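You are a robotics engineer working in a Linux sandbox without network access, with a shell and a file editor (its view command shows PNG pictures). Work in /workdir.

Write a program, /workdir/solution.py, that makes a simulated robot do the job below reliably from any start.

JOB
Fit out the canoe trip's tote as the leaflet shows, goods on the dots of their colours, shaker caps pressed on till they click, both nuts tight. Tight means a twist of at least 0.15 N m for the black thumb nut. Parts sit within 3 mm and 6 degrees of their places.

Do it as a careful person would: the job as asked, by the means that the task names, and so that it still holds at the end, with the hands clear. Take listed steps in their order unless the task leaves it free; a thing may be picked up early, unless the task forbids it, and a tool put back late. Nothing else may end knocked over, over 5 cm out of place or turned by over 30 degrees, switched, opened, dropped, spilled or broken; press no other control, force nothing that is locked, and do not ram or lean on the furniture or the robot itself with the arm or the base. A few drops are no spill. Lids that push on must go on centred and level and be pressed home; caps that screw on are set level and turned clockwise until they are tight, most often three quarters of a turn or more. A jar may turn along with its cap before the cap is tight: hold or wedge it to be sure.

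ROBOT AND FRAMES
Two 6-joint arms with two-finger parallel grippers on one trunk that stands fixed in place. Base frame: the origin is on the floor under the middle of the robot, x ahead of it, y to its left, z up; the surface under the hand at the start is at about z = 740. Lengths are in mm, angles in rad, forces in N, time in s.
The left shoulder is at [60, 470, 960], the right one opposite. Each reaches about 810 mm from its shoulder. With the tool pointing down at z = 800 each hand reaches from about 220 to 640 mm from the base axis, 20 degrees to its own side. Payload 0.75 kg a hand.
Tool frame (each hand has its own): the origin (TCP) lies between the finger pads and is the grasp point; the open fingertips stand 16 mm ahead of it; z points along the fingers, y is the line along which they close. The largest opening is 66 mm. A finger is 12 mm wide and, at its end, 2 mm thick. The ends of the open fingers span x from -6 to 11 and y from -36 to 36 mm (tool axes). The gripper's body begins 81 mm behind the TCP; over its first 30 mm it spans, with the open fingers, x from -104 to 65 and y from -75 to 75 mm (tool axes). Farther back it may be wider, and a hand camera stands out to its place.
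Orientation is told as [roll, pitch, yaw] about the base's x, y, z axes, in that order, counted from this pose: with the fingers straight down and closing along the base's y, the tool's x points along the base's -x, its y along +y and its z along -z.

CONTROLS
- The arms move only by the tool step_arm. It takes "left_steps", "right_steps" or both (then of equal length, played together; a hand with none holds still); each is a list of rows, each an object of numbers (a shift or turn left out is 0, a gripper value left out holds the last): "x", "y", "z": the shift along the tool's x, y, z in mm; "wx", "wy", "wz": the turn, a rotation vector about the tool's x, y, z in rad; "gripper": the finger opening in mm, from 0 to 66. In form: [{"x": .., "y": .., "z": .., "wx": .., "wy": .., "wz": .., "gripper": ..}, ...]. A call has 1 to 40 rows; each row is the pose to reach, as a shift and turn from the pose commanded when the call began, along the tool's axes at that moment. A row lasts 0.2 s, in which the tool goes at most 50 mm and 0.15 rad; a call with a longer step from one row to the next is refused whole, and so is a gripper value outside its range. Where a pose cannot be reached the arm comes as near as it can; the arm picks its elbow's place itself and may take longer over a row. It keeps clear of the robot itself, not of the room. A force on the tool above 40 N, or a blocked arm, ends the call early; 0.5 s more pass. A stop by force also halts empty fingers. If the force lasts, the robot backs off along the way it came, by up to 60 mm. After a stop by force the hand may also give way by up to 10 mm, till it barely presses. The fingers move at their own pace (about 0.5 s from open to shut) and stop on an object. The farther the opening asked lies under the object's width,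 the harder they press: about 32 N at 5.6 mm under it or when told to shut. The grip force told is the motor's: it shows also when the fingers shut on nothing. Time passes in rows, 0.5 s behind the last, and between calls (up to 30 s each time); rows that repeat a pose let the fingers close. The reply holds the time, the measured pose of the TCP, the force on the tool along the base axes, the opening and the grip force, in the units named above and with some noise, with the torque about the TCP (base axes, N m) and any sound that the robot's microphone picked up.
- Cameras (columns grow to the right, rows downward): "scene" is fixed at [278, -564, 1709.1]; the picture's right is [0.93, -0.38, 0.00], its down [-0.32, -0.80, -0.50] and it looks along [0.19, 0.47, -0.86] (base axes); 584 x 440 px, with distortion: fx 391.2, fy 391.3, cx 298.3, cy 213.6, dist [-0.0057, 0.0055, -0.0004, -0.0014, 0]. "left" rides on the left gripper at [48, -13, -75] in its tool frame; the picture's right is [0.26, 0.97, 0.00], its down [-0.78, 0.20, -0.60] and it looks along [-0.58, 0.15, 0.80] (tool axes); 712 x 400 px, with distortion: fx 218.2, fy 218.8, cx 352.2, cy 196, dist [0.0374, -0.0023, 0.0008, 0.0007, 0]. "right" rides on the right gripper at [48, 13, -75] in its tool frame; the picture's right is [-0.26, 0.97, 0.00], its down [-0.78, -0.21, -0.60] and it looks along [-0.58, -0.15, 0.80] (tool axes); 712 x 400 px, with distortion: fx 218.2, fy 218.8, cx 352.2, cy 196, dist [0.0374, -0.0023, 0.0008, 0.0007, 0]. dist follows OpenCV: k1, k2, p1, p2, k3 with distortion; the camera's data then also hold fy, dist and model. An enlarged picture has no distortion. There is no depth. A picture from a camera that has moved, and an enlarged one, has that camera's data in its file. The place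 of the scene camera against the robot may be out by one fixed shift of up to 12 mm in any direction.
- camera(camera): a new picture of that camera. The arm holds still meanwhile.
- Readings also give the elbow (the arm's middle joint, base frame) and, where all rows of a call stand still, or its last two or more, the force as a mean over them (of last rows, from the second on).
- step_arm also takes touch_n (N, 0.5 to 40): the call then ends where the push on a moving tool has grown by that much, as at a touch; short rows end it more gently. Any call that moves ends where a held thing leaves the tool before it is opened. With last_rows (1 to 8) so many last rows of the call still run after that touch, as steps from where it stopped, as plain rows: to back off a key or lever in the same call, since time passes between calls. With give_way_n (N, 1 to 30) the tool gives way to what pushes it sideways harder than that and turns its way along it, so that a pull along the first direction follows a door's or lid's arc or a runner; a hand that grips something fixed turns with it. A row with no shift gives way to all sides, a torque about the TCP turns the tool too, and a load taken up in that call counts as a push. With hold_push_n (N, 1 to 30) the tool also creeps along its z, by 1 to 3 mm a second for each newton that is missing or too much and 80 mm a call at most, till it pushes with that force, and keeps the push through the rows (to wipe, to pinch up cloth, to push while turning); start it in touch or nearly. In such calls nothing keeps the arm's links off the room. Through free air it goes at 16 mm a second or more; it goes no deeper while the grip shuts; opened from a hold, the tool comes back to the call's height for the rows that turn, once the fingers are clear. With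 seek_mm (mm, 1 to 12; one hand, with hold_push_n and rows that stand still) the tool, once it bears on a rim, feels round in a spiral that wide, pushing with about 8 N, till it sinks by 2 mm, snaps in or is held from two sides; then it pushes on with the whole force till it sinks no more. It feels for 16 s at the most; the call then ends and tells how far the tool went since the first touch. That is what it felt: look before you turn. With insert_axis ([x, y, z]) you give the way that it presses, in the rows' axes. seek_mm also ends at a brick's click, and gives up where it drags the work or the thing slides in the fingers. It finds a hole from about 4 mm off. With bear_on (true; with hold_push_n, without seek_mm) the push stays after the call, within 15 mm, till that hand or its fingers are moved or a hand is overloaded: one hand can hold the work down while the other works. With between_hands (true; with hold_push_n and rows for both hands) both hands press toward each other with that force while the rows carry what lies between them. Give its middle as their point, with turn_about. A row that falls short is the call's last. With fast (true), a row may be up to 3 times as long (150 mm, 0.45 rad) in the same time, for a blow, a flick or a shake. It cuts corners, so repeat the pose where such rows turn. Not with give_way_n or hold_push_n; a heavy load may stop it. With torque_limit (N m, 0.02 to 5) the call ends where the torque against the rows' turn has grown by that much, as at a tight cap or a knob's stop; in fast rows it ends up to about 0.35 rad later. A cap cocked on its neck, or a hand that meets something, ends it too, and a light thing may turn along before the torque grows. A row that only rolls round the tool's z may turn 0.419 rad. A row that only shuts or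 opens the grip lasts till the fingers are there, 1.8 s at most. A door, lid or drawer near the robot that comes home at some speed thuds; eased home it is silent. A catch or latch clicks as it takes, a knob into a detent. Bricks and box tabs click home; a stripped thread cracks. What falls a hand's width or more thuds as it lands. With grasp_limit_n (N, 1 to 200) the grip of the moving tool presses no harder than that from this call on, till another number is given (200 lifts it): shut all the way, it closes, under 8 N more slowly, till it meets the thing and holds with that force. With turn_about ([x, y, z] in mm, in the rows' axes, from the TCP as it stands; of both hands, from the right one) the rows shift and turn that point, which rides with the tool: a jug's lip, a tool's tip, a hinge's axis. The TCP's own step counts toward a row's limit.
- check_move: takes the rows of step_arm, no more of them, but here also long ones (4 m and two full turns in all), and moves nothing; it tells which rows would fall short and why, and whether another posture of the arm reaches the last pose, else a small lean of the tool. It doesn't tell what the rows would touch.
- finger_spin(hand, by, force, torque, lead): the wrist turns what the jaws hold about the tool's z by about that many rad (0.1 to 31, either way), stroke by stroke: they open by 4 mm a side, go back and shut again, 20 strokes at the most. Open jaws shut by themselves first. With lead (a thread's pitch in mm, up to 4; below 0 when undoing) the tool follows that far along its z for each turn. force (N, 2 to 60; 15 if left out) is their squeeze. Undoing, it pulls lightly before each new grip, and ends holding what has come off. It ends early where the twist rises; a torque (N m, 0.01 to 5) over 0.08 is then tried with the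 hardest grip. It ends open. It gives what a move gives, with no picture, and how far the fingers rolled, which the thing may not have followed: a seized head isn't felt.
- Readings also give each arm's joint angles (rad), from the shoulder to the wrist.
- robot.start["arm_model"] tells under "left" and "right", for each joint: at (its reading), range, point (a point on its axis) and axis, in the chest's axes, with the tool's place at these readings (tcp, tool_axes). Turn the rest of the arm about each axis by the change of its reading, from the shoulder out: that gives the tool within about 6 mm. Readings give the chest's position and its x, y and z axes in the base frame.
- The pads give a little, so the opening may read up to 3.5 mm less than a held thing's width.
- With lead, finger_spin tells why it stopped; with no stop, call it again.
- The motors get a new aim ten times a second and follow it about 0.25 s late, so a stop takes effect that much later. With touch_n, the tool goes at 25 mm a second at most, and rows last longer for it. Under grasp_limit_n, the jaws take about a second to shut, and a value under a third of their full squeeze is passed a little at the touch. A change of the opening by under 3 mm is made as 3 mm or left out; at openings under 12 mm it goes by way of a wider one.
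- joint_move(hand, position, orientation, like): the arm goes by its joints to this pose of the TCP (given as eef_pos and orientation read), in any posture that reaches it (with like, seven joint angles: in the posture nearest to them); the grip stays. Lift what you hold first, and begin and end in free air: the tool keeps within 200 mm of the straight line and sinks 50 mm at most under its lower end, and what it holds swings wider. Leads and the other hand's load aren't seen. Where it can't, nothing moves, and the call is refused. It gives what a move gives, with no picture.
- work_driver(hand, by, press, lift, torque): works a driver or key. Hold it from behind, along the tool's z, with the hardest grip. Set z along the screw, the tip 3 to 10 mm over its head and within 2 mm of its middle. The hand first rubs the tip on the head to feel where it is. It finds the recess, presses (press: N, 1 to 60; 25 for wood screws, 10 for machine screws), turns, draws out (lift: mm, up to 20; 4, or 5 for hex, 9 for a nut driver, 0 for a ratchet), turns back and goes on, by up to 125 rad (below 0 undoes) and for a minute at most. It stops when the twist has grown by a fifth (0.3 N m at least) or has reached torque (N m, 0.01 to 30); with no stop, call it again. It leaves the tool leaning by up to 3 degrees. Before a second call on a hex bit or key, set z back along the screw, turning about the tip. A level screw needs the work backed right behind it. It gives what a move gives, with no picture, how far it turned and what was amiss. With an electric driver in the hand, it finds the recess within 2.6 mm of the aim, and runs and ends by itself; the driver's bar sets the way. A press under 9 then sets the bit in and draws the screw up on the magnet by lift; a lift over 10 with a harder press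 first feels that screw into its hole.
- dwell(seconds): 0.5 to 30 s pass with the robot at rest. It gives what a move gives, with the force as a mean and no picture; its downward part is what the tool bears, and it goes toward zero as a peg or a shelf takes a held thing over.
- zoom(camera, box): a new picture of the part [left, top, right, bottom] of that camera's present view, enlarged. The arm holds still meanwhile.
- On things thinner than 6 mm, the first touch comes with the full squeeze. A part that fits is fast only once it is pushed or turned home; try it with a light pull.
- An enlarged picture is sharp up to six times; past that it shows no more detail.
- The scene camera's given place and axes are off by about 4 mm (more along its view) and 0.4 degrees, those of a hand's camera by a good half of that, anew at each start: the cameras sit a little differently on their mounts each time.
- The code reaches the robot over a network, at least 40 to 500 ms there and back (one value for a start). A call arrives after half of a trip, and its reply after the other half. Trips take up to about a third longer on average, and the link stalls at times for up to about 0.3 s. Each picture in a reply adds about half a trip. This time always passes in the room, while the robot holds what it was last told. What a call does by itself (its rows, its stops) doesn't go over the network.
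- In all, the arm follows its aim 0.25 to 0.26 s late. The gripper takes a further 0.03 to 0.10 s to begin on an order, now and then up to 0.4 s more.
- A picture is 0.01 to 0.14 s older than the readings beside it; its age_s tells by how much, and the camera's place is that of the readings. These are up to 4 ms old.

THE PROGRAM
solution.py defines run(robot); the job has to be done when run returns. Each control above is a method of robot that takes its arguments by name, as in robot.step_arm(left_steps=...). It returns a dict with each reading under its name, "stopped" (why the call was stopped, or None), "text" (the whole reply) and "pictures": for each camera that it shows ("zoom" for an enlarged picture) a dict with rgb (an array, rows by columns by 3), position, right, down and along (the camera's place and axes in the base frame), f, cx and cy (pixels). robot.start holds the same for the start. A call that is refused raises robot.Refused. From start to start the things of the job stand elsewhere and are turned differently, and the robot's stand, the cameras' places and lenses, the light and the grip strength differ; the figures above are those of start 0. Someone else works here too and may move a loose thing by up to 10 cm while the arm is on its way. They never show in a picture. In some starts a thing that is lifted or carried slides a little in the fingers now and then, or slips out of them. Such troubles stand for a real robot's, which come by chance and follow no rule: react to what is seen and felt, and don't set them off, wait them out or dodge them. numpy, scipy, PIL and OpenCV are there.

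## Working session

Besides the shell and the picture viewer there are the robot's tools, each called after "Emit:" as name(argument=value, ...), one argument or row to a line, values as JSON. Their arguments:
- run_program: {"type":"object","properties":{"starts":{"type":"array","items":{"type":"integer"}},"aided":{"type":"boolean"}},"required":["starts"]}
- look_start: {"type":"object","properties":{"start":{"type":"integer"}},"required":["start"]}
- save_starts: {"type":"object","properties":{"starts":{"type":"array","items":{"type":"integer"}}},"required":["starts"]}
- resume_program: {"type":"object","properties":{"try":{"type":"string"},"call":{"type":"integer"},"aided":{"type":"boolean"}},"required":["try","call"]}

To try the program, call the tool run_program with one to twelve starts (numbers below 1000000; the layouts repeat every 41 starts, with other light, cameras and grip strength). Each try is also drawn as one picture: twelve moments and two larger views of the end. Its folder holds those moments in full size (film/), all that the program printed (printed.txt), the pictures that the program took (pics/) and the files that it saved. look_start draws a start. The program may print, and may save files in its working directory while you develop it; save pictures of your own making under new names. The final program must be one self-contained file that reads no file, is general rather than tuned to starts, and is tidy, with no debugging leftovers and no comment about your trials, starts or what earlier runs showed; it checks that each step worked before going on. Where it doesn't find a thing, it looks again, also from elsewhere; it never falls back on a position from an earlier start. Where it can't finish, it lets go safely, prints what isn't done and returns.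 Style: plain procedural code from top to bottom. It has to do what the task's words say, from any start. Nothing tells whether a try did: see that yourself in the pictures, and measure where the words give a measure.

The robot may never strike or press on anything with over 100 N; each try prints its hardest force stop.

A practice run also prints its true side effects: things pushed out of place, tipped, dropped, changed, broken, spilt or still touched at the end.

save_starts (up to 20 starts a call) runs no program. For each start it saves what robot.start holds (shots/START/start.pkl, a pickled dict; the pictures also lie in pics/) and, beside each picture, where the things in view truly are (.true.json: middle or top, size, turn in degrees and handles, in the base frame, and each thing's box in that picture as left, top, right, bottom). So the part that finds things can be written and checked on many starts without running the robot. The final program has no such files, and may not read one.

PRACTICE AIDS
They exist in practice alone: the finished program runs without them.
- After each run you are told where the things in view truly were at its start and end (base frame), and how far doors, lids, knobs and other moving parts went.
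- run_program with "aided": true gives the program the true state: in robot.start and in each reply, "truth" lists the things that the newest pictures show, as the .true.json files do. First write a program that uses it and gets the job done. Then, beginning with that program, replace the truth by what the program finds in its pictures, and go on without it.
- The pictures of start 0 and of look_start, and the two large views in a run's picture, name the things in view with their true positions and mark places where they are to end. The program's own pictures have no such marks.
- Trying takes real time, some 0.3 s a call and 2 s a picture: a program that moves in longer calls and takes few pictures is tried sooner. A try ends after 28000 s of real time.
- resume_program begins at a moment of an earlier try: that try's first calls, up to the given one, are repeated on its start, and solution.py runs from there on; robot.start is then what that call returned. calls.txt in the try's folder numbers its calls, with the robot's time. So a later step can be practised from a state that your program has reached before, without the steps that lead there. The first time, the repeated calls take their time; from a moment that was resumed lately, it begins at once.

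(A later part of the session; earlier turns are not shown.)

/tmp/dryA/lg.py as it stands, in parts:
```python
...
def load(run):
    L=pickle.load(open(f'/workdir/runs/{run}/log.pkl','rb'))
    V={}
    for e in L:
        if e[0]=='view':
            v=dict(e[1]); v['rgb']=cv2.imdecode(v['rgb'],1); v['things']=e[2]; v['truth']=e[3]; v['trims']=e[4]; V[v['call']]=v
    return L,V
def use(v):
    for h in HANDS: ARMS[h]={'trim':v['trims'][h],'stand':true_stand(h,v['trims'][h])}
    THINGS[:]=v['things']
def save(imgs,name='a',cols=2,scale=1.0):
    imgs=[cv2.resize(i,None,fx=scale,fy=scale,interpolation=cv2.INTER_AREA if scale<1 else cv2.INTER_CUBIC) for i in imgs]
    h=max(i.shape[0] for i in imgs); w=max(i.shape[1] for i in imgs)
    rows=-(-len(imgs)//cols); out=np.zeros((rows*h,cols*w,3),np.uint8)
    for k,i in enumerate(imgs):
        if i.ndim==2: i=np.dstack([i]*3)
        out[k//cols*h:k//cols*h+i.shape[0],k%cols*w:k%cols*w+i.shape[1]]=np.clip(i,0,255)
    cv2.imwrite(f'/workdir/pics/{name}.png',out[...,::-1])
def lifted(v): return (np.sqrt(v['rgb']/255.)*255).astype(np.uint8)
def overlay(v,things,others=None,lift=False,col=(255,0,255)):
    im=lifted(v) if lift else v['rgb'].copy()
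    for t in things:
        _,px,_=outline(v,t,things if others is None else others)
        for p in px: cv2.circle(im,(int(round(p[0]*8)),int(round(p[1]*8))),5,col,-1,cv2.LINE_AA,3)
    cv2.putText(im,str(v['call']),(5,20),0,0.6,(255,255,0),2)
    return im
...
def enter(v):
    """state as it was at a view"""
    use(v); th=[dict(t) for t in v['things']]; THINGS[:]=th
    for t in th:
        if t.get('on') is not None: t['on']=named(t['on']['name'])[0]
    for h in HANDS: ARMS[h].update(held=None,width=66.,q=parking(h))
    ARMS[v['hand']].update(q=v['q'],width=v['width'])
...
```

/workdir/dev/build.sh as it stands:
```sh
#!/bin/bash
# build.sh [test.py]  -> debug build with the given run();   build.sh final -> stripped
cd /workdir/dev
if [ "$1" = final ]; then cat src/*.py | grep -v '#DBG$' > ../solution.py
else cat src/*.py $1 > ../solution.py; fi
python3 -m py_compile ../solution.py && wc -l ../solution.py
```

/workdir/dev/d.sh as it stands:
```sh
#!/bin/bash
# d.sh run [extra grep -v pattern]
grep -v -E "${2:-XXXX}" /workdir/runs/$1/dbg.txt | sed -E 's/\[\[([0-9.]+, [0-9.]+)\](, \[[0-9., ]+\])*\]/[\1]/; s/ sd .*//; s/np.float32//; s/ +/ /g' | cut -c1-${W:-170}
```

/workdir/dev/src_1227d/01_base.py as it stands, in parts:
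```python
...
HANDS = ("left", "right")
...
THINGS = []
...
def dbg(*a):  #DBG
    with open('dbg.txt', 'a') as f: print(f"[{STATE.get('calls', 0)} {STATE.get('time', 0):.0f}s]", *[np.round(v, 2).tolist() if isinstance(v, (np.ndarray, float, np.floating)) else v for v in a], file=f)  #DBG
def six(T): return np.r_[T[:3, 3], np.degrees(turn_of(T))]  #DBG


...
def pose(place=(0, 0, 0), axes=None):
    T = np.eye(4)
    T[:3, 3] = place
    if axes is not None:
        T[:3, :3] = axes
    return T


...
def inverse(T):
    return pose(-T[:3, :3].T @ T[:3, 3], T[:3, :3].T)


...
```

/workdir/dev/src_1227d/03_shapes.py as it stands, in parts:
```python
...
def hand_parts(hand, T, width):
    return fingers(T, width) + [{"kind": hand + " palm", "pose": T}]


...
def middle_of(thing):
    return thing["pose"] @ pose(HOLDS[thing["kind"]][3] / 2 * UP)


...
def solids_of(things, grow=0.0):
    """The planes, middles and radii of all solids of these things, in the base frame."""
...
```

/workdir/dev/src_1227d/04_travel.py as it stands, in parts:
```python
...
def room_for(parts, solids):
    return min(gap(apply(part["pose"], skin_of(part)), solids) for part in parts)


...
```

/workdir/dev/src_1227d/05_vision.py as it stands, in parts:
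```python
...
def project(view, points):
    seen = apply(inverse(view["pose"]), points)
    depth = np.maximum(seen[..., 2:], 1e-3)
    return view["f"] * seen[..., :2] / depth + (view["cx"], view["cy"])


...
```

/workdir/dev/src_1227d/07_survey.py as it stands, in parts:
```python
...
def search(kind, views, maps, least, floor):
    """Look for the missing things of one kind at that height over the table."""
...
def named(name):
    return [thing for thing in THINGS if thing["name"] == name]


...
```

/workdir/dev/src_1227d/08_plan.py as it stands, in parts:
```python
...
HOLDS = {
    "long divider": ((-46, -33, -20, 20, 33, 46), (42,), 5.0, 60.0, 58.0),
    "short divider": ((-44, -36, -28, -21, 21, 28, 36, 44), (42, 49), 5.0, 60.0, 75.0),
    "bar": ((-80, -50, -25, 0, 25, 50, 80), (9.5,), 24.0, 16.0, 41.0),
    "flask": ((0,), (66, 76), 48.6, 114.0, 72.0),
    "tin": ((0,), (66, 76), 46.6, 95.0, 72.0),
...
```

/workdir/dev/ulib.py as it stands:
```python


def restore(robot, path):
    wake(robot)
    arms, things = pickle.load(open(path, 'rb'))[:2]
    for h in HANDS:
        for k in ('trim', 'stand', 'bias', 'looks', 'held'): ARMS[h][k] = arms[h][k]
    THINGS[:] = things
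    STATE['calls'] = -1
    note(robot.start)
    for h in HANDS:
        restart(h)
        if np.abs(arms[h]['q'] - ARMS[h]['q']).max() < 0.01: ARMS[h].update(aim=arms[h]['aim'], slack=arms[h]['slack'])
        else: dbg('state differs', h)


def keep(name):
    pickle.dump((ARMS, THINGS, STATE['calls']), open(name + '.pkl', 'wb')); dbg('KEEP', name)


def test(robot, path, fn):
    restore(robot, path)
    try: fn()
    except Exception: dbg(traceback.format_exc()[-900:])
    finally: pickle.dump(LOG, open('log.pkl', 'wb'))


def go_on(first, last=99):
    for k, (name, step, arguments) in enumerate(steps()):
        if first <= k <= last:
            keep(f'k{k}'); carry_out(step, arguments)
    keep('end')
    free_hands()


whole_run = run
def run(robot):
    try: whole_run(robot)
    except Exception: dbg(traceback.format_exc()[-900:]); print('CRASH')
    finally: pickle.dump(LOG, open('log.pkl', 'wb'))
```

```bash
cd /workdir/dev; cat > q59.py <<'E'
from lg import *
run,name=sys.argv[1],sys.argv[2]; calls=[int(c) for c in sys.argv[3].split(',')]; R=float(sys.argv[4]) if len(sys.argv)>4 else 75
L,V=load(run); ims=[]
for c in calls:
    if c not in V: print('no',c,[k for k in V if abs(k-c)<4]); continue
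    v=V[c]; use(v); ts=[t for t in v['things'] if t['name']==name]
    t=min(ts,key=lambda t:np.linalg.norm(t['pose'][:3,3]-v['tool'][:3,3])); m=middle_of(t)[:3,3] if t['kind'] in HOLDS else t['pose'][:3,3]
    d=np.linalg.norm(v['pose'][:3,3]-m); p=project(v,m[None])[0]; r=R*v['f']/d
    im=overlay(v,[t],v['things'],lift=True) if os.environ.get('OV') else lifted(v)
    M=np.array([[200/r,0,200-p[0]*200/r],[0,200/r,200-p[1]*200/r]])
    im=cv2.warpAffine(im,M,(400,400),flags=cv2.INTER_CUBIC); cv2.putText(im,str(c),(5,20),0,0.6,(255,255,0),2); ims.append(im)
save(ims,cols=4 if len(ims)>3 else 3)
E
./build.sh ulib.py; python3 q59.py 060_start216 "salt shaker" 716,733,737,745,757,759,770,852
```

```text
2847 ../solution.py
```

View /workdir/pics/a.png

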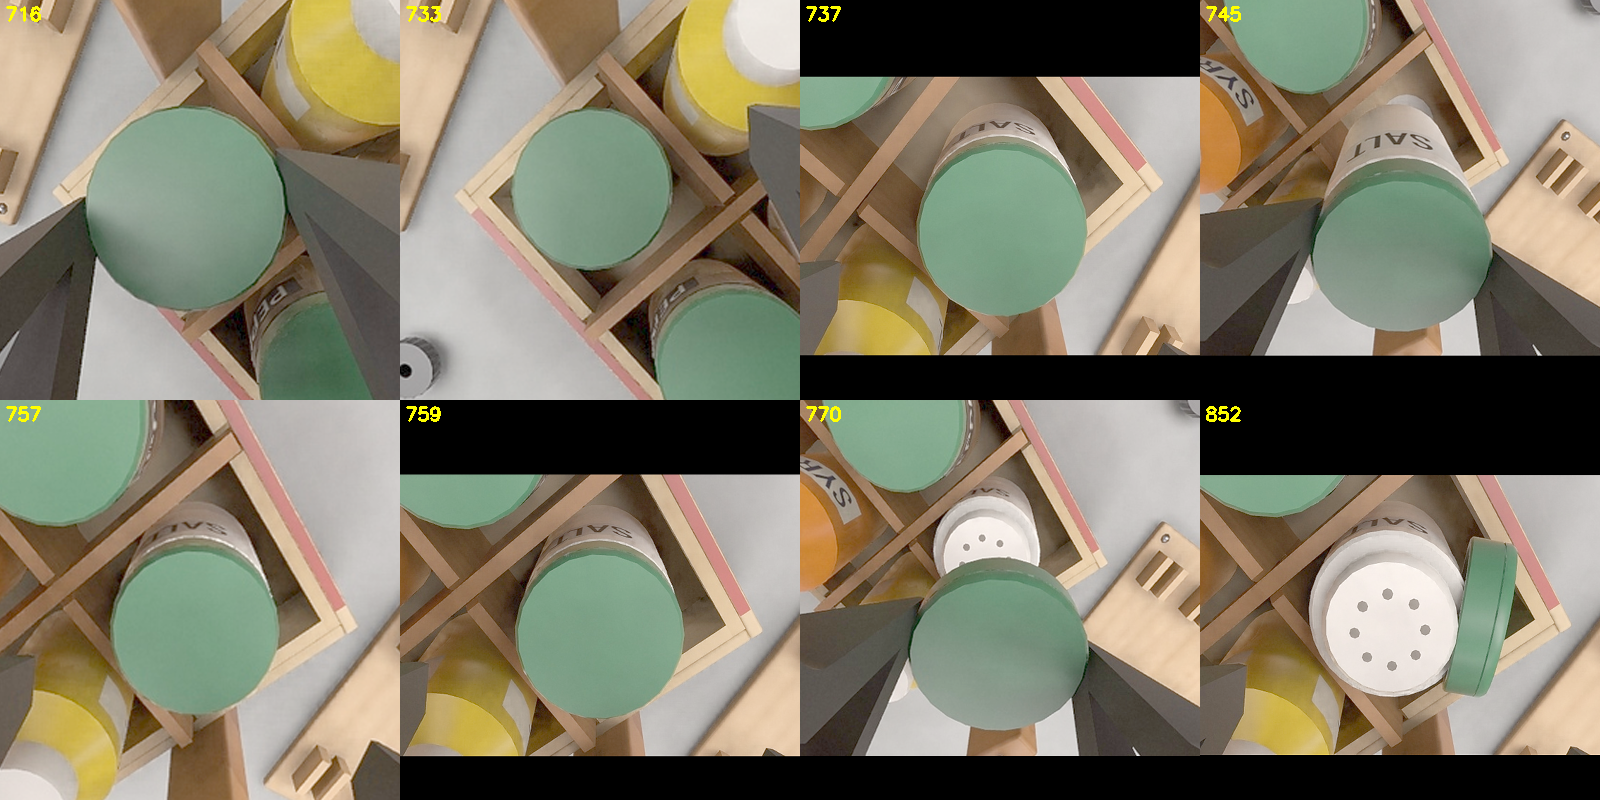

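```bash
cd /workdir/dev; cat > q60.py <<'E'
import re,glob,sys,numpy as np,collections
runs=sorted(sum((glob.glob(f'/workdir/runs/{p}_start*/dbg.txt') for p in sys.argv[1:]),[]))
for f in runs:
    T=open(f).read().split('\n'); od=[]; big=[]; st=[]; long=[]
    for l in T:
        m=re.search(r'^\[(\d+).*on dot (\w+) \w+ ([\d.]+)',l)
        if m: od.append((int(m[1]),m[2],float(m[3])))
        m=re.search(r'^\[(\d+).*gripped (.*?) ([\d.]+) \[(.*)\]',l)
        if m:
            v=np.array(eval(m[4]))
            if abs(v[1])>2.0 or abs(v[0])>2.5: big.append((int(m[1]),m[2][:6],v[:3].round(1).tolist()))
        m=re.search(r'^\[(\d+).*settle (\w+) (\d+) ([\d.]+) \[(.*)\]',l)
        if m:
            st.append(int(m[3]))
            if int(m[3])>=9: long.append((int(m[1]),int(m[3]),round(float(m[4]),1),round(max(eval('['+m[5]+']')),1)))
    print(f.split('/')[3][:3],f.split('/')[3][9:],'settle %.1f'%np.mean(st),'dot %.2f'%np.mean([o[2] for o in od]),[(c,n,round(d,1)) for c,n,d in od if d>2.2],'|',big,'|',long)
E
python3 q60.py 060 053 | cut -c1-420
```

```text
053 20 settle 3.1 dot 0.73 [] | [(305, 'oil fl', [4.0, 0.5, 2.0])] | [(266, 9, 0.5, 0.6), (495, 10, 1.0, -1.8), (534, 12, 0.7, -0.8)]
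053 21 settle 3.4 dot 0.72 [] | [(705, 'nut', [-2.6, -1.0, -0.0])] | [(149, 9, 1.0, 1.4), (219, 12, 0.9, -1.3), (263, 12, 1.0, 1.0), (307, 10, 0.6, 1.1), (642, 11, 0.7, -1.1)]
053 22 settle 2.3 dot 0.79 [] | [] | []
053 23 settle 3.0 dot 0.94 [(658, 'salt', 2.8)] | [(418, 'match ', [2.6, 0.6, 2.1]), (457, 'pepper', [2.5, 0.6, 2.7])] | [(159, 9, 0.7, 0.3), (635, 11, 0.4, 1.2)]
053 24 settle 2.0 dot nan [] | [] | []
053 25 settle 3.0 dot 0.87 [] | [] | [(157, 9, 1.0, 0.1), (255, 9, 0.5, 0.5), (270, 14, 2.5, -1.4), (569, 10, 0.2, 0.5)]
053 26 settle 3.5 dot 1.09 [(638, 'salt', 3.3)] | [] | [(200, 12, 0.9, -0.6), (436, 9, 1.0, 0.3), (492, 11, 0.5, 0.7), (548, 13, 1.2, -1.0), (748, 12, 0.3, 0.0)]
053 27 settle 2.5 dot 0.83 [(593, 'syrup', 2.6)] | [] | [(547, 12, 0.6, 1.6)]
053 28 settle 2.1 dot 0.73 [(517, 'salt', 2.9)] | [] | []
053 29 settle 3.5 dot 0.82 [] | [] | [(199, 9, 0.9, 0.4), (359, 9, 0.6, 0.3), (787, 13, 1.4, 1.7), (975, 10, 0.7, -1.1)]
060 205 settle 3.5 dot 0.64 [] | [(464, 'salt s', [2.7, 1.0, 5.8])] | [(163, 9, 0.9, 0.5), (200, 9, 0.7, 1.6), (289, 10, 0.7, -0.2), (334, 10, 1.0, -0.1), (512, 9, 0.5, 0.8), (530, 10, 0.6, -0.3), (580, 9, 0.6, 1.1)]
060 206 settle 3.0 dot 0.76 [] | [(527, 'cap', [-0.5, -2.6, 1.2])] | []
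060 207 settle 2.3 dot 0.68 [] | [] | []
060 208 settle 3.3 dot 0.81 [] | [(423, 'cinnam', [3.0, 1.0, 2.9])] | [(652, 9, 0.4, 1.5), (765, 9, 0.7, -0.5), (817, 9, 0.6, -0.3)]
060 209 settle 2.4 dot 0.83 [] | [] | [(213, 12, 0.7, -0.5), (253, 9, 0.3, 0.6)]
060 210 settle 2.6 dot 0.75 [] | [(402, 'match ', [3.3, 0.5, 2.8]), (696, 'nut', [2.9, -0.3, 2.5])] | []
060 211 settle 2.7 dot 1.05 [] | [(284, 'syrup ', [2.9, 0.5, 2.8]), (795, 'cap', [0.2, 2.1, -0.6])] | [(654, 9, 0.5, 0.2), (808, 9, 0.6, 0.2), (908, 10, 0.8, -0.5)]
060 212 settle 2.9 dot 0.86 [(514, 'pepper', 3.0)] | [] | [(113, 9, 0.5, 1.1), (506, 13, 0.9, 1.3), (559, 12, 1.0, 1.0), (572, 9, 0.4, 0.8)]
060 213 settle 3.5 dot 1.08 [(840, 'salt', 2.8)] | [(654, 'chili ', [3.5, 0.2, 3.3])] | [(548, 9, 0.3, 1.1), (577, 14, 1.2, 2.9), (706, 10, 1.2, 0.4), (724, 9, 0.9, -1.6), (835, 9, 0.8, 1.4)]
060 214 settle 2.4 dot 0.71 [] | [(435, 'oil fl', [3.8, -0.3, 2.6]), (516, 'salt s', [-2.5, 0.9, 2.3])] | []
060 215 settle 2.3 dot 0.73 [] | [(539, 'cap', [1.3, 2.1, 0.6])] | []
060 216 settle 4.4 dot 1.34 [(385, 'match', 3.9), (733, 'salt', 4.6), (757, 'salt', 3.0)] | [(767, 'salt s', [0.2, -3.8, -1.5])] | [(182, 13, 0.7, -0.0), (510, 14, 2.1, 3.1), (586, 11, 0.5, 0.8), (611, 10, 0.8, -0.1), (625, 10, 1.3, -0.5), (786, 14, 2.7, 6.1), (802, 12, 1.1, 3.4), (1025, 12, 1.6, 1.3)]
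numpy/_core/fromnumeric.py:3860: RuntimeWarning: Mean of empty slice.
  return _methods._mean(a, axis=axis, dtype=dtype,
numpy/_core/_methods.py:144: RuntimeWarning: invalid value encountered in scalar divide
  ret = ret.dtype.type(ret / rcount)
```

```bash
cd /workdir/dev; W=165 ./d.sh 060_start216 'XXXX' | awk -F'[][ ]' '$2<=88 || ($2>=359 && $2<=404) || ($2>=466 && $2<=512)' | grep -v -E "search|sight" | head -80
```

```text
[4 8s] dots 5.570000171661377 [0, 1, 2, 3, 4, 5, 6, 7]
[4 8s] calib 1 [434.59, 24.16] -86.15 [0.0]
[6 14s] dots 5.360000133514404 [0, 1, 2, 4, 5, 6, 7]
[6 14s] calib 2 [429.68, 25.86] -85.64 [0.4, 0.4]
[8 17s] dots 5.659999847412109 [1, 2, 3, 4, 5, 6, 7]
[8 17s] calib 3 [432.25, 26.02] -86.08 [0.2, 0.6, 0.8]
[10 19s] dots 5.420000076293945 [1, 2, 3, 4, 5, 6, 7]
[12 23s] dots 4.260000228881836 [1, 2, 3, 4, 5, 6]
[14 27s] dots 4.619999885559082 [0, 1, 2, 5, 6, 7]
[16 33s] dots 4.869999885559082 [1, 2, 3, 5, 6, 7]
[18 35s] dots 5.510000228881836 [1, 2, 3, 4, 5, 6, 7]
[20 38s] dots 5.099999904632568 [1, 2, 4, 5, 6, 7]
[22 41s] dots 4.75 [0, 1, 2, 3, 5, 6, 7]
[22 41s] calib 10 [433.09, 24.44] -86.18 [2.0, 1.8, 1.6, 2.0, 1.8, 2.1, 3.4, 3.2, 1.6, 2.2]
[26 52s] dots 5.369999885559082 [0, 1, 2, 3, 4, 5, 6, 7]
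[26 52s] calib 11 [431.59, 22.59] -86.36 [2.0, 1.8, 1.6, 2.0, 1.8, 2.1, 3.4, 3.2, 1.6, 2.2, 0.1]
[28 58s] dots 2.190000057220459 [2, 4, 7]
[30 61s] dots 4.960000038146973 [1, 2, 4, 5, 6, 7]
[30 61s] calib 12 [430.78, 22.29] -86.47 [2.0, 1.8, 1.6, 2.0, 1.8, 2.1, 3.4, 3.2, 1.6, 2.2, 0.2, 0.1]
[32 65s] dots 5.0 [1, 2, 4, 5, 6, 7]
[34 68s] dots 1.840000033378601 []
[36 73s] dots 3.2300000190734863 [1, 2, 4, 5]
[38 78s] dots 4.840000152587891 [0, 1, 2, 4, 5, 6, 7]
[40 80s] dots 4.800000190734863 [1, 2, 4, 5, 6, 7]
[42 83s] dots 4.909999847412109 [1, 2, 3, 4, 5, 6, 7]
[44 86s] dots 1.6200000047683716 []
[44 86s] calib 16 [428.89, 20.6] -86.71 [2.0, 1.8, 1.6, 2.0, 1.8, 2.1, 3.4, 3.2, 1.6, 2.2, 0.7, 1.3, 0.9, 1.3, 0.6, 1.0]
[88 147s] KEEP k0
[88 147s] work place 125 2.2 [405.78, 10.0] -114.0 False
[88 147s] drag left [-18.5, -68.5, 50.0, 0.0, 180.0, 0.0]
[359 698s] fit tote 0.83 1201 moved [-0.01, 0.06, 0.18, -0.15, -0.08, 0.0]
[359 698s] rider oil flask 0.7 [-0.22, -0.26, 0.53]
[359 698s] on dot oil flask 0.66
[359 698s] KEEP k8
[359 698s] plan match tin right 0.61 18.0 False [388.93, -93.95, 749.22]
[363 712s] fit match tin 0.76 216 moved [-0.42, -0.94, -0.32, 0.04, 0.04, -0.0]
[367 720s] settle right 3 0.35 [-0.67]
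[368 722s] gripped match tin 45.4 [-2.21, 1.18, 0.61, -0.63, -0.23, -0.13]
[371 735s] held match tin [0.75, 197.0] 0.81 slid [0.26, 0.07, -0.14, -0.22, 1.84, -0.06] base [0.27, -0.23, -0.39, 0.02, 0.05, -0.04]
[380 753s] settle right 7 0.29 [-0.61]
[381 754s] lower -2.5 [0.86, -0.12, 1.05, -0.18, -0.04, 0.12] [2.0, 1.8, 6.9]
[385 759s] fit tote 0.81 1057 moved [-0.12, -0.24, -0.2, -0.07, 0.15, 0.03]
[385 759s] rider match tin 0.63 [0.85, 2.94, 0.14]
[385 759s] on dot match tin 3.92
[385 759s] plan match tin right 0.14 6.0 False [389.05, -94.0, 748.5]
[387 761s] fit tote 0.82 1008 moved [0.05, -0.09, -0.28, -0.1, 0.2, 0.01]
[387 761s] rider match tin 0.87 [-0.08, -0.37, 0.18]
[392 771s] settle right 3 0.91 [-0.26]
[393 773s] gripped match tin 45.6 [0.43, -0.6, 0.8, 0.25, 0.26, 0.11]
[396 776s] held match tin [0.89, 248.0] 0.88 slid [-0.27, -0.05, -0.4, -0.4, 0.04, -0.04] base [0.15, -0.3, -0.63, 0.12, 0.11, 0.02]
[399 782s] settle right 1 0.39 [0.09]
[400 783s] lower -2.5 [0.11, 0.24, 0.2, -0.1, 0.01, 0.03] [1.5, 1.6, 11.1]
[404 788s] fit tote 0.89 1148 moved [-0.09, -0.16, -0.39, -0.19, 0.06, -0.01]
[404 788s] rider match tin 0.8 [-0.05, -0.03, 0.21]
[404 788s] on dot match tin 0.28
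[404 788s] KEEP k9
[404 788s] plan pepper shaker right 0.44 12.0 False [382.97, 53.28, 748.76]
[466 915s] fit tote 0.85 1941 moved [-0.33, 0.25, -0.19, -0.04, 0.1, -0.08]
[466 915s] rider cinnamon shaker 0.74 [0.11, 0.13, 0.22]
[466 915s] on dot cinnamon shaker 0.33
[466 915s] KEEP k11
[466 915s] plan salt shaker right 1.4 30.0 False [409.67, 113.68, 749.0]
[468 923s] fit salt shaker 0.7 286 moved [-0.12, -0.43, 0.2, 0.1, 0.03, -0.0]
[471 929s] settle right 2 0.29 [0.48]
[472 931s] gripped salt shaker 46.3 [-0.08, 0.93, 0.39, -0.1, -0.06, 0.24]
[475 940s] held salt shaker [0.91, 249.0] 0.75 slid [-0.43, -0.0, 0.12, -0.08, -0.18, -0.05] base [0.17, -0.34, 0.45, -0.08, -0.05, -0.06]
[480 951s] settle right 3 0.5 [-0.38]
[481 952s] lower -2.5 [-0.78, 0.01, 2.61, 0.02, 0.25, 0.36] [0.2, 1.8, 6.8]
[485 957s] fit tote 0.81 1198 moved [-0.06, 0.39, 0.79, 0.23, -0.04, 0.01]
[485 957s] rider salt shaker 0.85 [-0.53, -0.23, 0.11]
[485 957s] on dot salt shaker 0.24
[485 957s] KEEP k12
[485 957s] plan chili shaker right 0.52 6.0 False [329.24, -67.43, 749.73]
[488 969s] fit chili shaker 0.69 378 moved [-0.72, 0.46, -0.89, 0.09, 0.17, 0.0]
[490 973s] settle right 1 0.9 [0.13]
[491 975s] gripped chili shaker 46.3 [0.05, -1.17, 0.73, 0.32, -0.11, 0.07]
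[494 984s] held chili shaker [0.71, 336.0] 0.87 slid [-0.03, -0.11, 0.39, 0.12, -0.26, -0.01] base [-0.35, 0.13, -0.59, -0.06, -0.03, -0.05]
[510 1017s] settle right 14 2.09 [3.12]
[511 1018s] lower -2.5 [-0.39, 2.61, 5.7, 0.75, 0.11, 0.01] [-2.6, -6.0, 27.7]
[511 1018s] TROUBLE the chili shaker doesn't go down ['carry_out', 'put_good', 'stand']
```

```bash
cd /workdir/dev; OV=1 python3 q59.py 060_start216 "chili shaker" 488,494,559,562; cp ../pics/a.png ../pics/b.png; python3 - <<'E'
from lg import *
L,V=load('060_start216')
for h in HANDS: print(h,np.round(V[494]['trims'][h],3))
print([c for c in V if 480<c<570])
print(set(e[0] for e in L))
E
sed -n '505,513p' /workdir/runs/060_start216/calls.txt | cut -c1-250
```

```text
left [ 9.000e-03  5.000e-03  5.000e-03  1.300e-02 -3.800e-02 -7.000e-03
  1.457e+00 -2.010e-01 -4.967e+00  0.000e+00 -1.000e-03 -1.000e-03
 -0.000e+00  0.000e+00 -1.000e-03  1.000e-03 -3.000e-03  0.000e+00
  1.000e-03 -0.000e+00  1.000e-03 -0.000e+00 -1.000e-03  0.000e+00
 -6.100e-02 -3.850e-01  2.783e+00 -1.000e-03 -4.000e-03 -0.000e+00]
right [-8.000e-03  1.000e-03  2.000e-03 -1.500e-02  2.900e-02  7.900e-02
 -1.077e+00 -1.423e+00 -8.000e-01 -1.000e-03 -0.000e+00  1.000e-03
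  0.000e+00  0.000e+00  0.000e+00 -1.000e-03 -0.000e+00 -0.000e+00
  0.000e+00 -0.000e+00 -0.000e+00 -0.000e+00 -0.000e+00 -0.000e+00
  6.100e-02  3.850e-01 -1.020e-01  2.000e-03 -1.000e-03 -0.000e+00]
[485, 488, 494, 512, 520, 522, 524, 526, 528, 530, 532, 534, 536, 538, 541, 543, 545, 547, 549, 551, 553, 555, 557, 559, 562]
{'view', 'sights'}
505 1006.3 s step_arm
506 1008.4 s step_arm
507 1010.4 s step_arm
508 1012.5 s step_arm
509 1014.6 s step_arm
510 1016.6 s step_arm
511 1018.0 s step_arm
512 1018.3 s zoom
513 1023.3 s step_arm
```

View /workdir/pics/b.png

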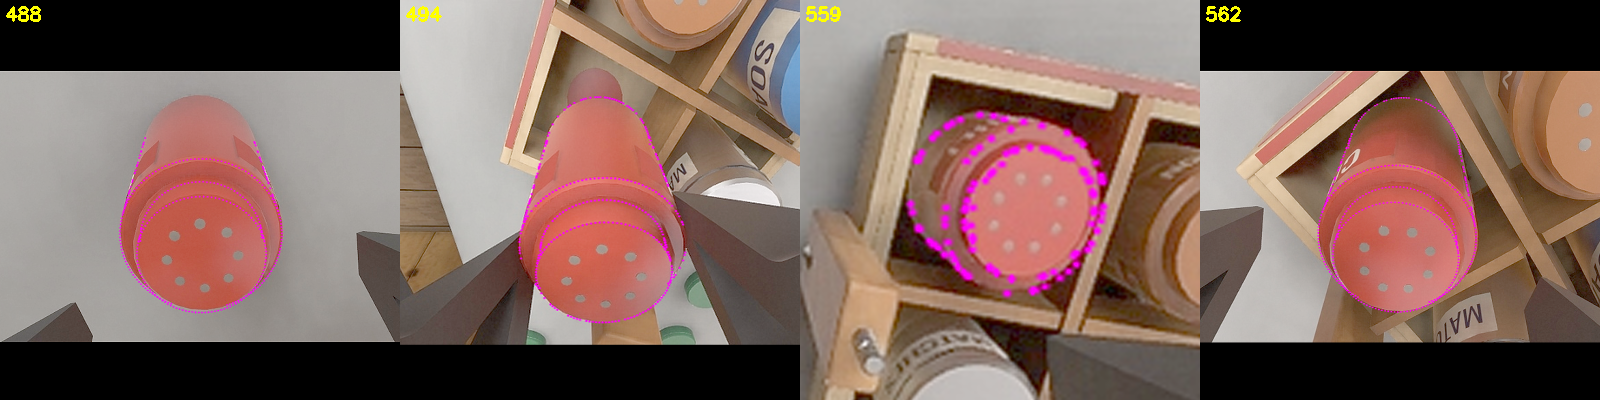

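```bash
cd /workdir/dev; cat src/06_calib.py; sed -n 105,203p src/01_base.py
```

```text
# ---------------------------------------------------------------- finding the tote and calibrating the arms

TRIM_SIGMA = np.concatenate([np.radians([3, 2, 2, 6, 3, 3]), [2, 2, 2], np.radians([0.25] * 3),
                             np.radians([1e-3, 0.04, 0.08, 0.2, 0.2, 1e-3]),
                             np.radians([0.1, 0.25, 0.1, 0.1, 0.1, 0.03]),
                             [3, 3, 1.5], np.radians([0.3, 0.3, 1e-3])])


def disc(inner, outer, cell):
    steps = cell * np.arange(-int(outer / cell), int(outer / cell) + 1)
    radius = np.hypot(*np.meshgrid(steps, steps))
    kernel = ((radius >= inner) & (radius <= outer)).astype(np.float32)
    return kernel / kernel.sum()


def find_dots(view, around, radius, yaws):
    """Look for the pattern of coloured dots; returns which dots were seen, and their places on the tote's floor."""
    cell, pad = 2.0, 60
    size = int(2 * radius / cell) + 2 * pad
    corner = np.array(around[:2]) - cell * size / 2
    image, seen = plan_view(view, TABLE + FLOOR, corner, (size, size), cell)
    image = np.log(image ** 2 / 255 + 12)
    inside, outside = (cv2.filter2D(image, -1, disc(a, b, cell)) for a, b in ((0, 11), (21, 27)))
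    uneven = np.sqrt(np.maximum(0, cv2.filter2D(image ** 2, -1, disc(0, 13, cell))
                                - cv2.filter2D(image, -1, disc(0, 13, cell)) ** 2).sum(2))
    tint, whole = inside - outside, cv2.filter2D(seen.astype(np.float32), -1, disc(0, 22, cell)) > 0.97
    likeness = []
    for wanted in DOT_TINTS:
        size_of, share = np.linalg.norm(wanted), tint @ wanted / (wanted @ wanted)
        astray = np.linalg.norm(tint - share[..., None] * wanted, axis=2) / size_of
        likeness.append((whole * np.exp(-(astray / 0.4) ** 2 - (np.log(np.maximum(share, 1e-3)) / 0.6) ** 2
                                        - (uneven / (0.3 * size_of)) ** 2)).astype(np.float32))
    near = [cv2.dilate(like, np.ones((7, 7))) for like in likeness]
    best = (0.0,)
    for yaw in yaws:
        for scale in (0.93, 1.0, 1.07):
            steps = np.rint(scale * DOTS @ rot_z(yaw).T / cell).astype(int)[:, :2]
            total = sum(like[pad + j:size - pad + j, pad + i:size - pad + i] for like, (i, j) in zip(near, steps))
            row, column = np.unravel_index(total.argmax(), total.shape)
            best = max(best, (total[row, column], steps + (pad + column, pad + row)), key=lambda entry: entry[0])
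    which, places = [], []
    for index, (i, j) in enumerate(best[1] if best[0] > 2 else ()):
        patch = likeness[index][j - 5:j + 6, i - 5:i + 6]
        if patch.size == 121 and patch.max() > 0.25:
            weights = np.maximum(patch - 0.6 * patch.max(), 0)
            middle = np.array([weights.sum(0), weights.sum(1)]) @ np.arange(-5, 6) / weights.sum()
            which.append(index)
            places.append([*(corner + cell * (middle + (i, j))), TABLE + FLOOR])
    dbg('    dots', best[0], which)  #DBG
    return which, np.array(places)


def laid_on(model, places):
    """The level pose that lays the model points on the places."""
    a, b = model - model.mean(0), places - places.mean(0)
    yaw = math.atan2((a[:, 0] * b[:, 1] - a[:, 1] * b[:, 0]).sum(), (a[:, :2] * b[:, :2]).sum())
    return flat(*(places.mean(0) - rot_z(yaw) @ model.mean(0))[:2], yaw)


def sight_of_tote(view, around, radius, yaws, doubt):
    """Where the camera stands in the tote's frame, from the dots and then the edges; None if it isn't plain to see."""
    which, places = find_dots(view, around, radius, yaws)
    if len(which) < 5:
        return None
    tote = {"kind": "tote", "pose": laid_on(DOTS[which], places)}
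    pixels, dots, first = project(view, places), apply(tote["pose"], DOTS[which]), view["pose"]
    scale = np.array([40, 40, 10, 0.1, 0.1, 0.1]) * doubt
    frame = pose(first[:3, 3])

    def misfit(x):
        trial = dict(view, pose=frame @ twisted(x * scale) @ inverse(frame) @ first)
        return np.concatenate([(project(trial, dots) - pixels).ravel() / (view["f"] / 250), x])

    change = least_squares(misfit, np.zeros(6), loss="soft_l1").x * scale
    view = dict(view, pose=frame @ twisted(change) @ inverse(frame) @ first)
    for shift, turn in ((2.0, 2.0), (1.0, 0.5)):
        entry = loose(tote, shift, turn)
        (share, count), = fit([view], [tote], [entry], reach=12)
    dbg('    sight', share, count, entry['spread'][:3], np.degrees(entry['spread'][3:]))  #DBG
    if share < 0.45 or count < 150:
        return None
    return {"hand": view["hand"], "q": view["q"], "tote": inverse(view["pose"]) @ tote["pose"],
            "weight": entry["weight"]}


def calibrate(sights):
    """Fit both arms' errors and the tote's place to all sights of the tote; returns the tote's pose."""
    def camera(sight, trim):
        return true_tool(sight["hand"], sight["q"], trim) @ true_mount(sight["hand"], trim)

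    roots = []
    for sight in sights:
        spread = np.linalg.inv(sight["weight"] + 1e-6 * np.eye(6)) + np.diag([0.2, 0.2, 0.2, 6e-4, 6e-4, 6e-4]) ** 2
        roots.append(np.linalg.cholesky(np.linalg.inv(spread)).T)

    def misfits(x):
        trims = {"left": x[3:33] * TRIM_SIGMA, "right": x[33:] * TRIM_SIGMA}
        seat = inverse(flat(*x[:3]))
        return [root @ twist_of(seat @ camera(sight, trims[sight["hand"]]) @ sight["tote"])
                for sight, root in zip(sights, roots)]

    seen = camera(sights[0], ARMS[sights[0]["hand"]]["trim"]) @ sights[0]["tote"]
    first = np.concatenate([seen[:2, 3], [yaw_of(seen)]] + [ARMS[hand]["trim"] / TRIM_SIGMA for hand in HANDS])
    x = least_squares(lambda x: np.concatenate(misfits(x) + [x[3:]]), first,
                      loss="soft_l1", f_scale=3.0, x_scale="jac", max_nfev=25).x
    for hand, trim in zip(HANDS, x[3:].reshape(2, -1) * TRIM_SIGMA):
        ARMS[hand].update(trim=trim, stand=true_stand(hand, trim))
    dbg('  calib', len(sights), x[:2], math.degrees(x[2]), np.array([np.linalg.norm(m) for m in misfits(x)]).round(1))  #DBG
    return flat(*x[:3])


def lookout(hand, point, eye, yaw):
    """The tool pose whose camera stands at eye and has the point in the clear part of its picture."""
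    sight = (np.asarray(point, float) - eye) / np.linalg.norm(np.asarray(point, float) - eye)
    axes = pointing_down(yaw)
    clear = axes @ np.array([-math.sin(0.17), 0.0, math.cos(0.17)])
    turn = np.cross(clear, sight)
    axes = rot_about(turn / (np.linalg.norm(turn) + 1e-9) * math.acos(min(1.0, clear @ sight))) @ axes
    return pose(eye - axes @ MOUNT[hand][:3, 3], axes)


def calibration_stands(hand, tote, count):
    """Joint angles that differ as much as they can and from which the hand sees the dots."""
    rng = np.random.default_rng(2)
    dots, stands = apply(tote["pose"], DOTS), []
    for _ in range(2500):
        eye = apply(tote["pose"], (rng.uniform(-330, 330), rng.uniform(-190, 190), rng.uniform(290, 430)))
        T = lookout(hand, dots.mean(0) + rng.normal(size=3) * (40, 40, 0), eye, rng.uniform(-math.pi, math.pi))
        q = joints_for(hand, T, 0.15)
        if q is None or T[2, 3] < TABLE + STUD + 65 or T[0, 3] > tote["pose"][0, 3] + 60 or T[2, 2] > -0.7:
            continue
        view = wide_view(hand, T)
        rim = np.vstack([dots + 20 * heading(a) for a in (0, 1.57, 3.14, 4.71)])
        seen = in_frame(view, project(view, rim), 15) & ~hidden(rim, eye, solids_of(fingers(T, OPEN) + [tote], -0.3))
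        if seen.reshape(4, 8).all(0).sum() >= 7:
            stands.append(q)
        if len(stands) > 90:
            break
    chosen = [ARMS[hand]["q"]]
    for _ in range(min(count, len(stands))):
        chosen.append(max(stands, key=lambda q: min(np.linalg.norm((q - c) * (2, 2, 1.2, 2, 1.5, 0.5))
                                                    for c in chosen)))
    return sorted(chosen[1:], key=lambda q: q[5] * np.sign(-ARMS[hand]["q"][5] + 1e-6))


def find_tote_and_calibrate():
    sights, tote = [], None
    for hand in HANDS:
        park(hand)
    for hand in HANDS:
        for x, y, yaw in ((470, 30, 0.0), (560, 30, 0.0), (400, 30, 0.0),
                          (480, 30, 3.0), (480, 150, 0.0), (480, -100, 0.0)):
            if tote is not None:
                x, y = (np.array((x, y)) - (470, 30)) / 2 + tote["pose"][:2, 3]
            eye = np.array([min(x - 110, 400), y * 0.6 + 130 * SIDE[hand], 1130])
            q = joints_for(hand, lookout(hand, (x, y, TABLE), eye, -yaw * SIDE[hand]))
            if q is None:
                continue
            sweep(hand, [q], 40.0)
            view = snap(hand, [(x + a, y + b, TABLE) for a in (-150, 150) for b in (-230, 230)])
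            sight = sight_of_tote(view, (x, y), 220, np.radians(np.arange(0, 360, 4)), 1.0)
            if sight:
                break
        else:
            raise Trouble("the tote isn't to be found")
        sights.append(sight)
        tote = {"kind": "tote", "name": "tote", "pose": calibrate(sights)}
        for number, q in enumerate(calibration_stands(hand, tote, 9)):
            sweep(hand, [q], 40.0)
            corners = [(a, b, c) for a in (-140, 140) for b in (-74, 74) for c in (0, WALL)]
            view = snap(hand, apply(tote["pose"], corners))
            sight = sight_of_tote(view, tote["pose"][:3, 3], 50,
                                  yaw_of(tote["pose"]) + np.radians([-8, -4, 0, 4, 8]), 0.5)
            if sight:
                sights.append(sight)
                if number < 2:
                    tote["pose"] = calibrate(sights)
        tote["pose"] = calibrate(sights)
        park(hand)
    LOG.append(('sights', sights))  #DBG
    THINGS.append(tote)
    return tote



def heading(a):
    return np.array([math.cos(a), math.sin(a), 0.0])


def between(A, B, t):
    return pose(A[:3, 3] + t * (B[:3, 3] - A[:3, 3]), A[:3, :3] @ rot_about(t * turn_of(inverse(A) @ B)))


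def pointing_down(yaw, lean=0.0):
    """Tool axes with the camera looking toward yaw, and the fingers leaning that way by lean."""
    return rot_z(yaw) @ rot_y(math.pi - lean)


# ---------------------------------------------------------------- kinematics

UPPER_ARM = np.array([60.0, 0.0, 300.0])
FOREARM = 300.0
WRIST_TO_TCP = 200.0
SHOULDER = {hand: np.array([60.0, 470.0 * SIDE[hand], 960.0]) for hand in HANDS}
JOINT_LOW = np.array([-2.9, -1.7, 0.5, -2.2, 0.2, -2.92])
JOINT_HIGH = np.array([2.9, 1.205, 2.75, 2.2, 2.12, 2.92])
LEEWAY = np.array([1.0, 0.05, 1.0, 1.0, 0.5, 1.0])
MOUNT = {hand: pose((47.72, -12.63 * SIDE[hand], -75.0),
                    rot_z(-math.pi / 2 - 0.2587 * SIDE[hand]) @ rot_x(0.6395) @ rot_z(math.pi)) for hand in HANDS}


def outward(hand, P):
    """The direction from a hand's shoulder to a place, seen from above."""
    return math.atan2(P[1, 3] - SHOULDER[hand][1], P[0, 3] - SHOULDER[hand][0])


def links(hand, q):
    """The elbow, the wrist and the tool pose at these six joint angles."""
    way = -SIDE[hand]
    axes = rot_z(way * q[0]) @ rot_y(q[1])
    elbow = SHOULDER[hand] + axes @ UPPER_ARM
    axes = axes @ rot_y(q[2])
    wrist = elbow + FOREARM * axes[:, 2]
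    axes = axes @ rot_z(way * q[3]) @ rot_y(q[4]) @ rot_z(way * q[5])
    return elbow, wrist, pose(wrist + WRIST_TO_TCP * axes[:, 2], axes)


def forward(hand, q):
    return links(hand, q)[2]


def backward(hand, T):
    """The joint angles, elbow up, for a tool pose; beyond its reach the arm is taken as stretched."""
    way = -SIDE[hand]
    x, y, z = T[:3, 3] - WRIST_TO_TCP * T[:3, 2] - SHOULDER[hand]
    upper, crook = math.hypot(UPPER_ARM[0], UPPER_ARM[2]), math.atan2(UPPER_ARM[0], UPPER_ARM[2])
    bend = math.acos(min(1.0, max(-1.0, (x * x + y * y + z * z - upper ** 2 - FOREARM ** 2) / (2 * upper * FOREARM))))
    swing = math.atan2(y, x)
    lift = (math.atan2(math.hypot(x, y), z) - crook
            - math.atan2(FOREARM * math.sin(bend), upper + FOREARM * math.cos(bend)))
    W = (rot_z(swing) @ rot_y(lift + bend + crook)).T @ T[:3, :3]
    return np.array([way * swing, lift, bend + crook, way * math.atan2(W[1, 2], W[0, 2]),
                     math.acos(min(1.0, max(-1.0, W[2, 2]))), way * math.atan2(W[2, 1], -W[2, 0])])


def joint_errors(q, trim):
    """How far the links truly stand from the motors' readings: offsets, sag under their weight and gearing."""
    fore = q[1] + q[2]
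    on_wrist = 0.7 * (math.sin(fore) * math.cos(q[4]) + math.cos(fore) * math.sin(q[4]) * math.cos(q[3]))
    on_elbow = 3.7 * math.sin(fore) + on_wrist
    on_shoulder = 6.4 * math.sin(q[1] + 0.2) + on_elbow
    on_roll = -0.7 * math.sin(fore) * math.sin(q[4]) * math.sin(q[3])
    load = np.array([0.0, on_shoulder - 7, on_elbow - 3.5, on_roll, on_wrist, 0.0])
    return trim[0:6] + trim[12:18] * load + trim[18:24] * (q - (0.7, 0.4, 1.2, 0.0, 1.3, 0.0))


def true_stand(hand, trim):
    return shifted(twisted(trim[24:30]), SHOULDER[hand]) @ pose(-SHOULDER[hand])


def true_tool(hand, q, trim=None):
    if trim is None:
        return ARMS[hand]["stand"] @ forward(hand, q + joint_errors(q, ARMS[hand]["trim"]))
    return true_stand(hand, trim) @ forward(hand, q + joint_errors(q, trim))


def true_mount(hand, trim=None):
    return MOUNT[hand] @ twisted((ARMS[hand]["trim"] if trim is None else trim)[6:12])


def in_range(q, spare):
    return (q > JOINT_LOW + spare * LEEWAY).all() and (q < JOINT_HIGH - spare * LEEWAY).all()


def joints_for(hand, T, spare=0.0):
    """The motor angles that truly put the tool at T, or None where that is out of reach."""
    real = backward(hand, inverse(ARMS[hand]["stand"]) @ T)
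    if real[2] < JOINT_LOW[2] - 0.1:
        return None
    q = real - joint_errors(real - ARMS[hand]["trim"][:6], ARMS[hand]["trim"])
    return q if in_range(q, spare) else None
```

```bash
cd /workdir/dev; cat > q61.py <<'E'
from lg import *
L,V=load('060_start216')
for c,c2 in ((737,745),(759,770)):
    v=V[c]; enter(v); t=named('salt shaker')[0]; h=[x for x in V[c2]['things'] if x['name']=='salt shaker'][0]
    T=t['pose']@inverse(h['in hand']); print(c,'grip',np.round(six(inverse(h['in hand'])),1), 'tool y in tote',np.round((inverse(named('tote')[0]['pose'])@T)[:3,1],2))
    T=pose((*t['pose'][:2,3],T[2,3]),v['tool'][:3,:3])@pose((-1.5,0,0))
    for w in (54.8,46.5):
        for o in THINGS:
            if o is not t:
                r=[room_for([f],solids_of([o])) for f in hand_parts('left',T,w)]
                if min(r)<12: print('   ',w,o['name'],np.round(r,1))
E
python3 q61.py; sed -n 1,75p src/04_travel.py
```

```text
737 grip [  2.3  -0.   89.1   0.4 179.9   0. ] tool y in tote [-0.87 -0.5  -0.  ]
    54.8 tote [ 8.8 30.  17.9]
    54.8 oil flask [27.9 10.9 30. ]
    54.8 pepper shaker [30.   7.8 30. ]
    46.5 tote [ 6.7 30.  17.9]
    46.5 oil flask [27.9 10.2 30. ]
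    46.5 pepper shaker [30.   9.4 30. ]
759 grip [   1.3    0.2   91.4   -0.6 -179.9    1.5] tool y in tote [-0.77 -0.64 -0.01]
    54.8 oil flask [29.6 11.5 30. ]
    54.8 pepper shaker [30.   8.2 30. ]
    46.5 oil flask [27.  11.2 30. ]
    46.5 pepper shaker [30.   9.4 30. ]
# ---------------------------------------------------------------- keeping clear

FAR = 30.0
BASE = solids_of([{"kind": "base", "pose": np.eye(4)}])


def skin(corners, step):
    """Points about step apart on a convex solid, its corners and edges first."""
    count = int(2 * np.ptp(corners, axis=0).max() / step) + 1
    shares = np.array([(i, j, count - i - j) for i in range(count + 1) for j in range(count + 1 - i)]) / count
    shares = shares[np.argsort(-(shares == 0).sum(1), kind="stable")]
    points = np.einsum("sk,fkj->sfj", shares, corners[ConvexHull(corners).simplices]).reshape(-1, 3)
    return points[np.unique(np.floor(points / step), axis=0, return_index=True)[1]]


def skin_of(thing):
    form = SHAPES[thing["kind"]]
    if "skin" not in form:
        form["skin"] = np.vstack([skin(corners, max(6.0, radius / 7 if radius > 150 else min(11.0, radius / 7)))
                                  for corners, radius in zip(form["corners"], form["radii"])])
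    return form["skin"]


def gaps(points, solids):
    """How far each of the points stays from the solids, up to FAR."""
    planes, low, high = solids[0], points.min(0), points.max(0)
    nearest = planes[..., :3] @ ((low + high) / 2) + planes[..., 3] - np.abs(planes[..., :3]) @ ((high - low) / 2)
    planes = planes[nearest.max(1, initial=-FAR) < FAR].transpose(1, 0, 2).reshape(-1, 4).astype(np.float32)
    depths = planes[:, :3] @ points.T.astype(np.float32) + planes[:, 3:]
    return depths.reshape(PLANES, -1, len(points)).max(0).min(0, initial=FAR)


def gap(points, solids):
    return float(gaps(points, solids).min())


def room_for(parts, solids):
    return min(gap(apply(part["pose"], skin_of(part)), solids) for part in parts)


def off_base(hand, q):
    """How far the hand stays from the robot's own base, both truly and as the arm's controller reckons it."""
    tools = [T for T in (forward(hand, q), true_tool(hand, q)) if T[0, 3] < 430]
    return min([room_for(hand_parts(hand, T, OPEN), BASE) for T in tools], default=FAR)


def obstacles(hand):
    """The solids that this hand has to keep clear of."""
    things = solids_of(all_but(THINGS, ARMS[hand]["held"]))
    return tuple(np.concatenate(pair) for pair in zip(things, solids_of(other_arm(hand), 8.0)))


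def moving_parts(hand, q):
    parts, held = arm_parts(hand, q, ARMS[hand]["width"]), ARMS[hand]["held"]
    if held is not None:
        parts.append({"kind": held["kind"], "pose": parts[2]["pose"] @ held["in hand"]})
    return parts[:3] + parts[4:]


def leans_by(hand, q):
    """How far the held thing is from upright at these joint angles."""
    held = ARMS[hand]["held"]
    return math.pi if held is None else tilt_of(true_tool(hand, q) @ held["in hand"])


def leg(hand, a, b):
    """Joint angles along the line from a to b, with the wrist turned so that an upright thing in the hand stays so."""
    count, held = 1 + int(np.abs((b - a) * (600, 600, 450, 250, 250, 150)).max() / 12), ARMS[hand]["held"]
    path = list(np.linspace(a, b, count + 1))
    if max(leans_by(hand, a), leans_by(hand, b)) < 0.6:
        ups = [forward(hand, q)[:3, :3] @ held["in hand"][:3, 2] for q in path]
        for i in range(1, count):
            T, up = forward(hand, path[i]), ups[0] + (ups[-1] - ups[0]) * i / count
            axes = rot_about(np.cross(ups[i], up)) @ T[:3, :3]
            path[i] = backward(hand, pose(T[:3, 3] + WRIST_TO_TCP * (axes[:, 2] - T[:3, 2]), axes))
```

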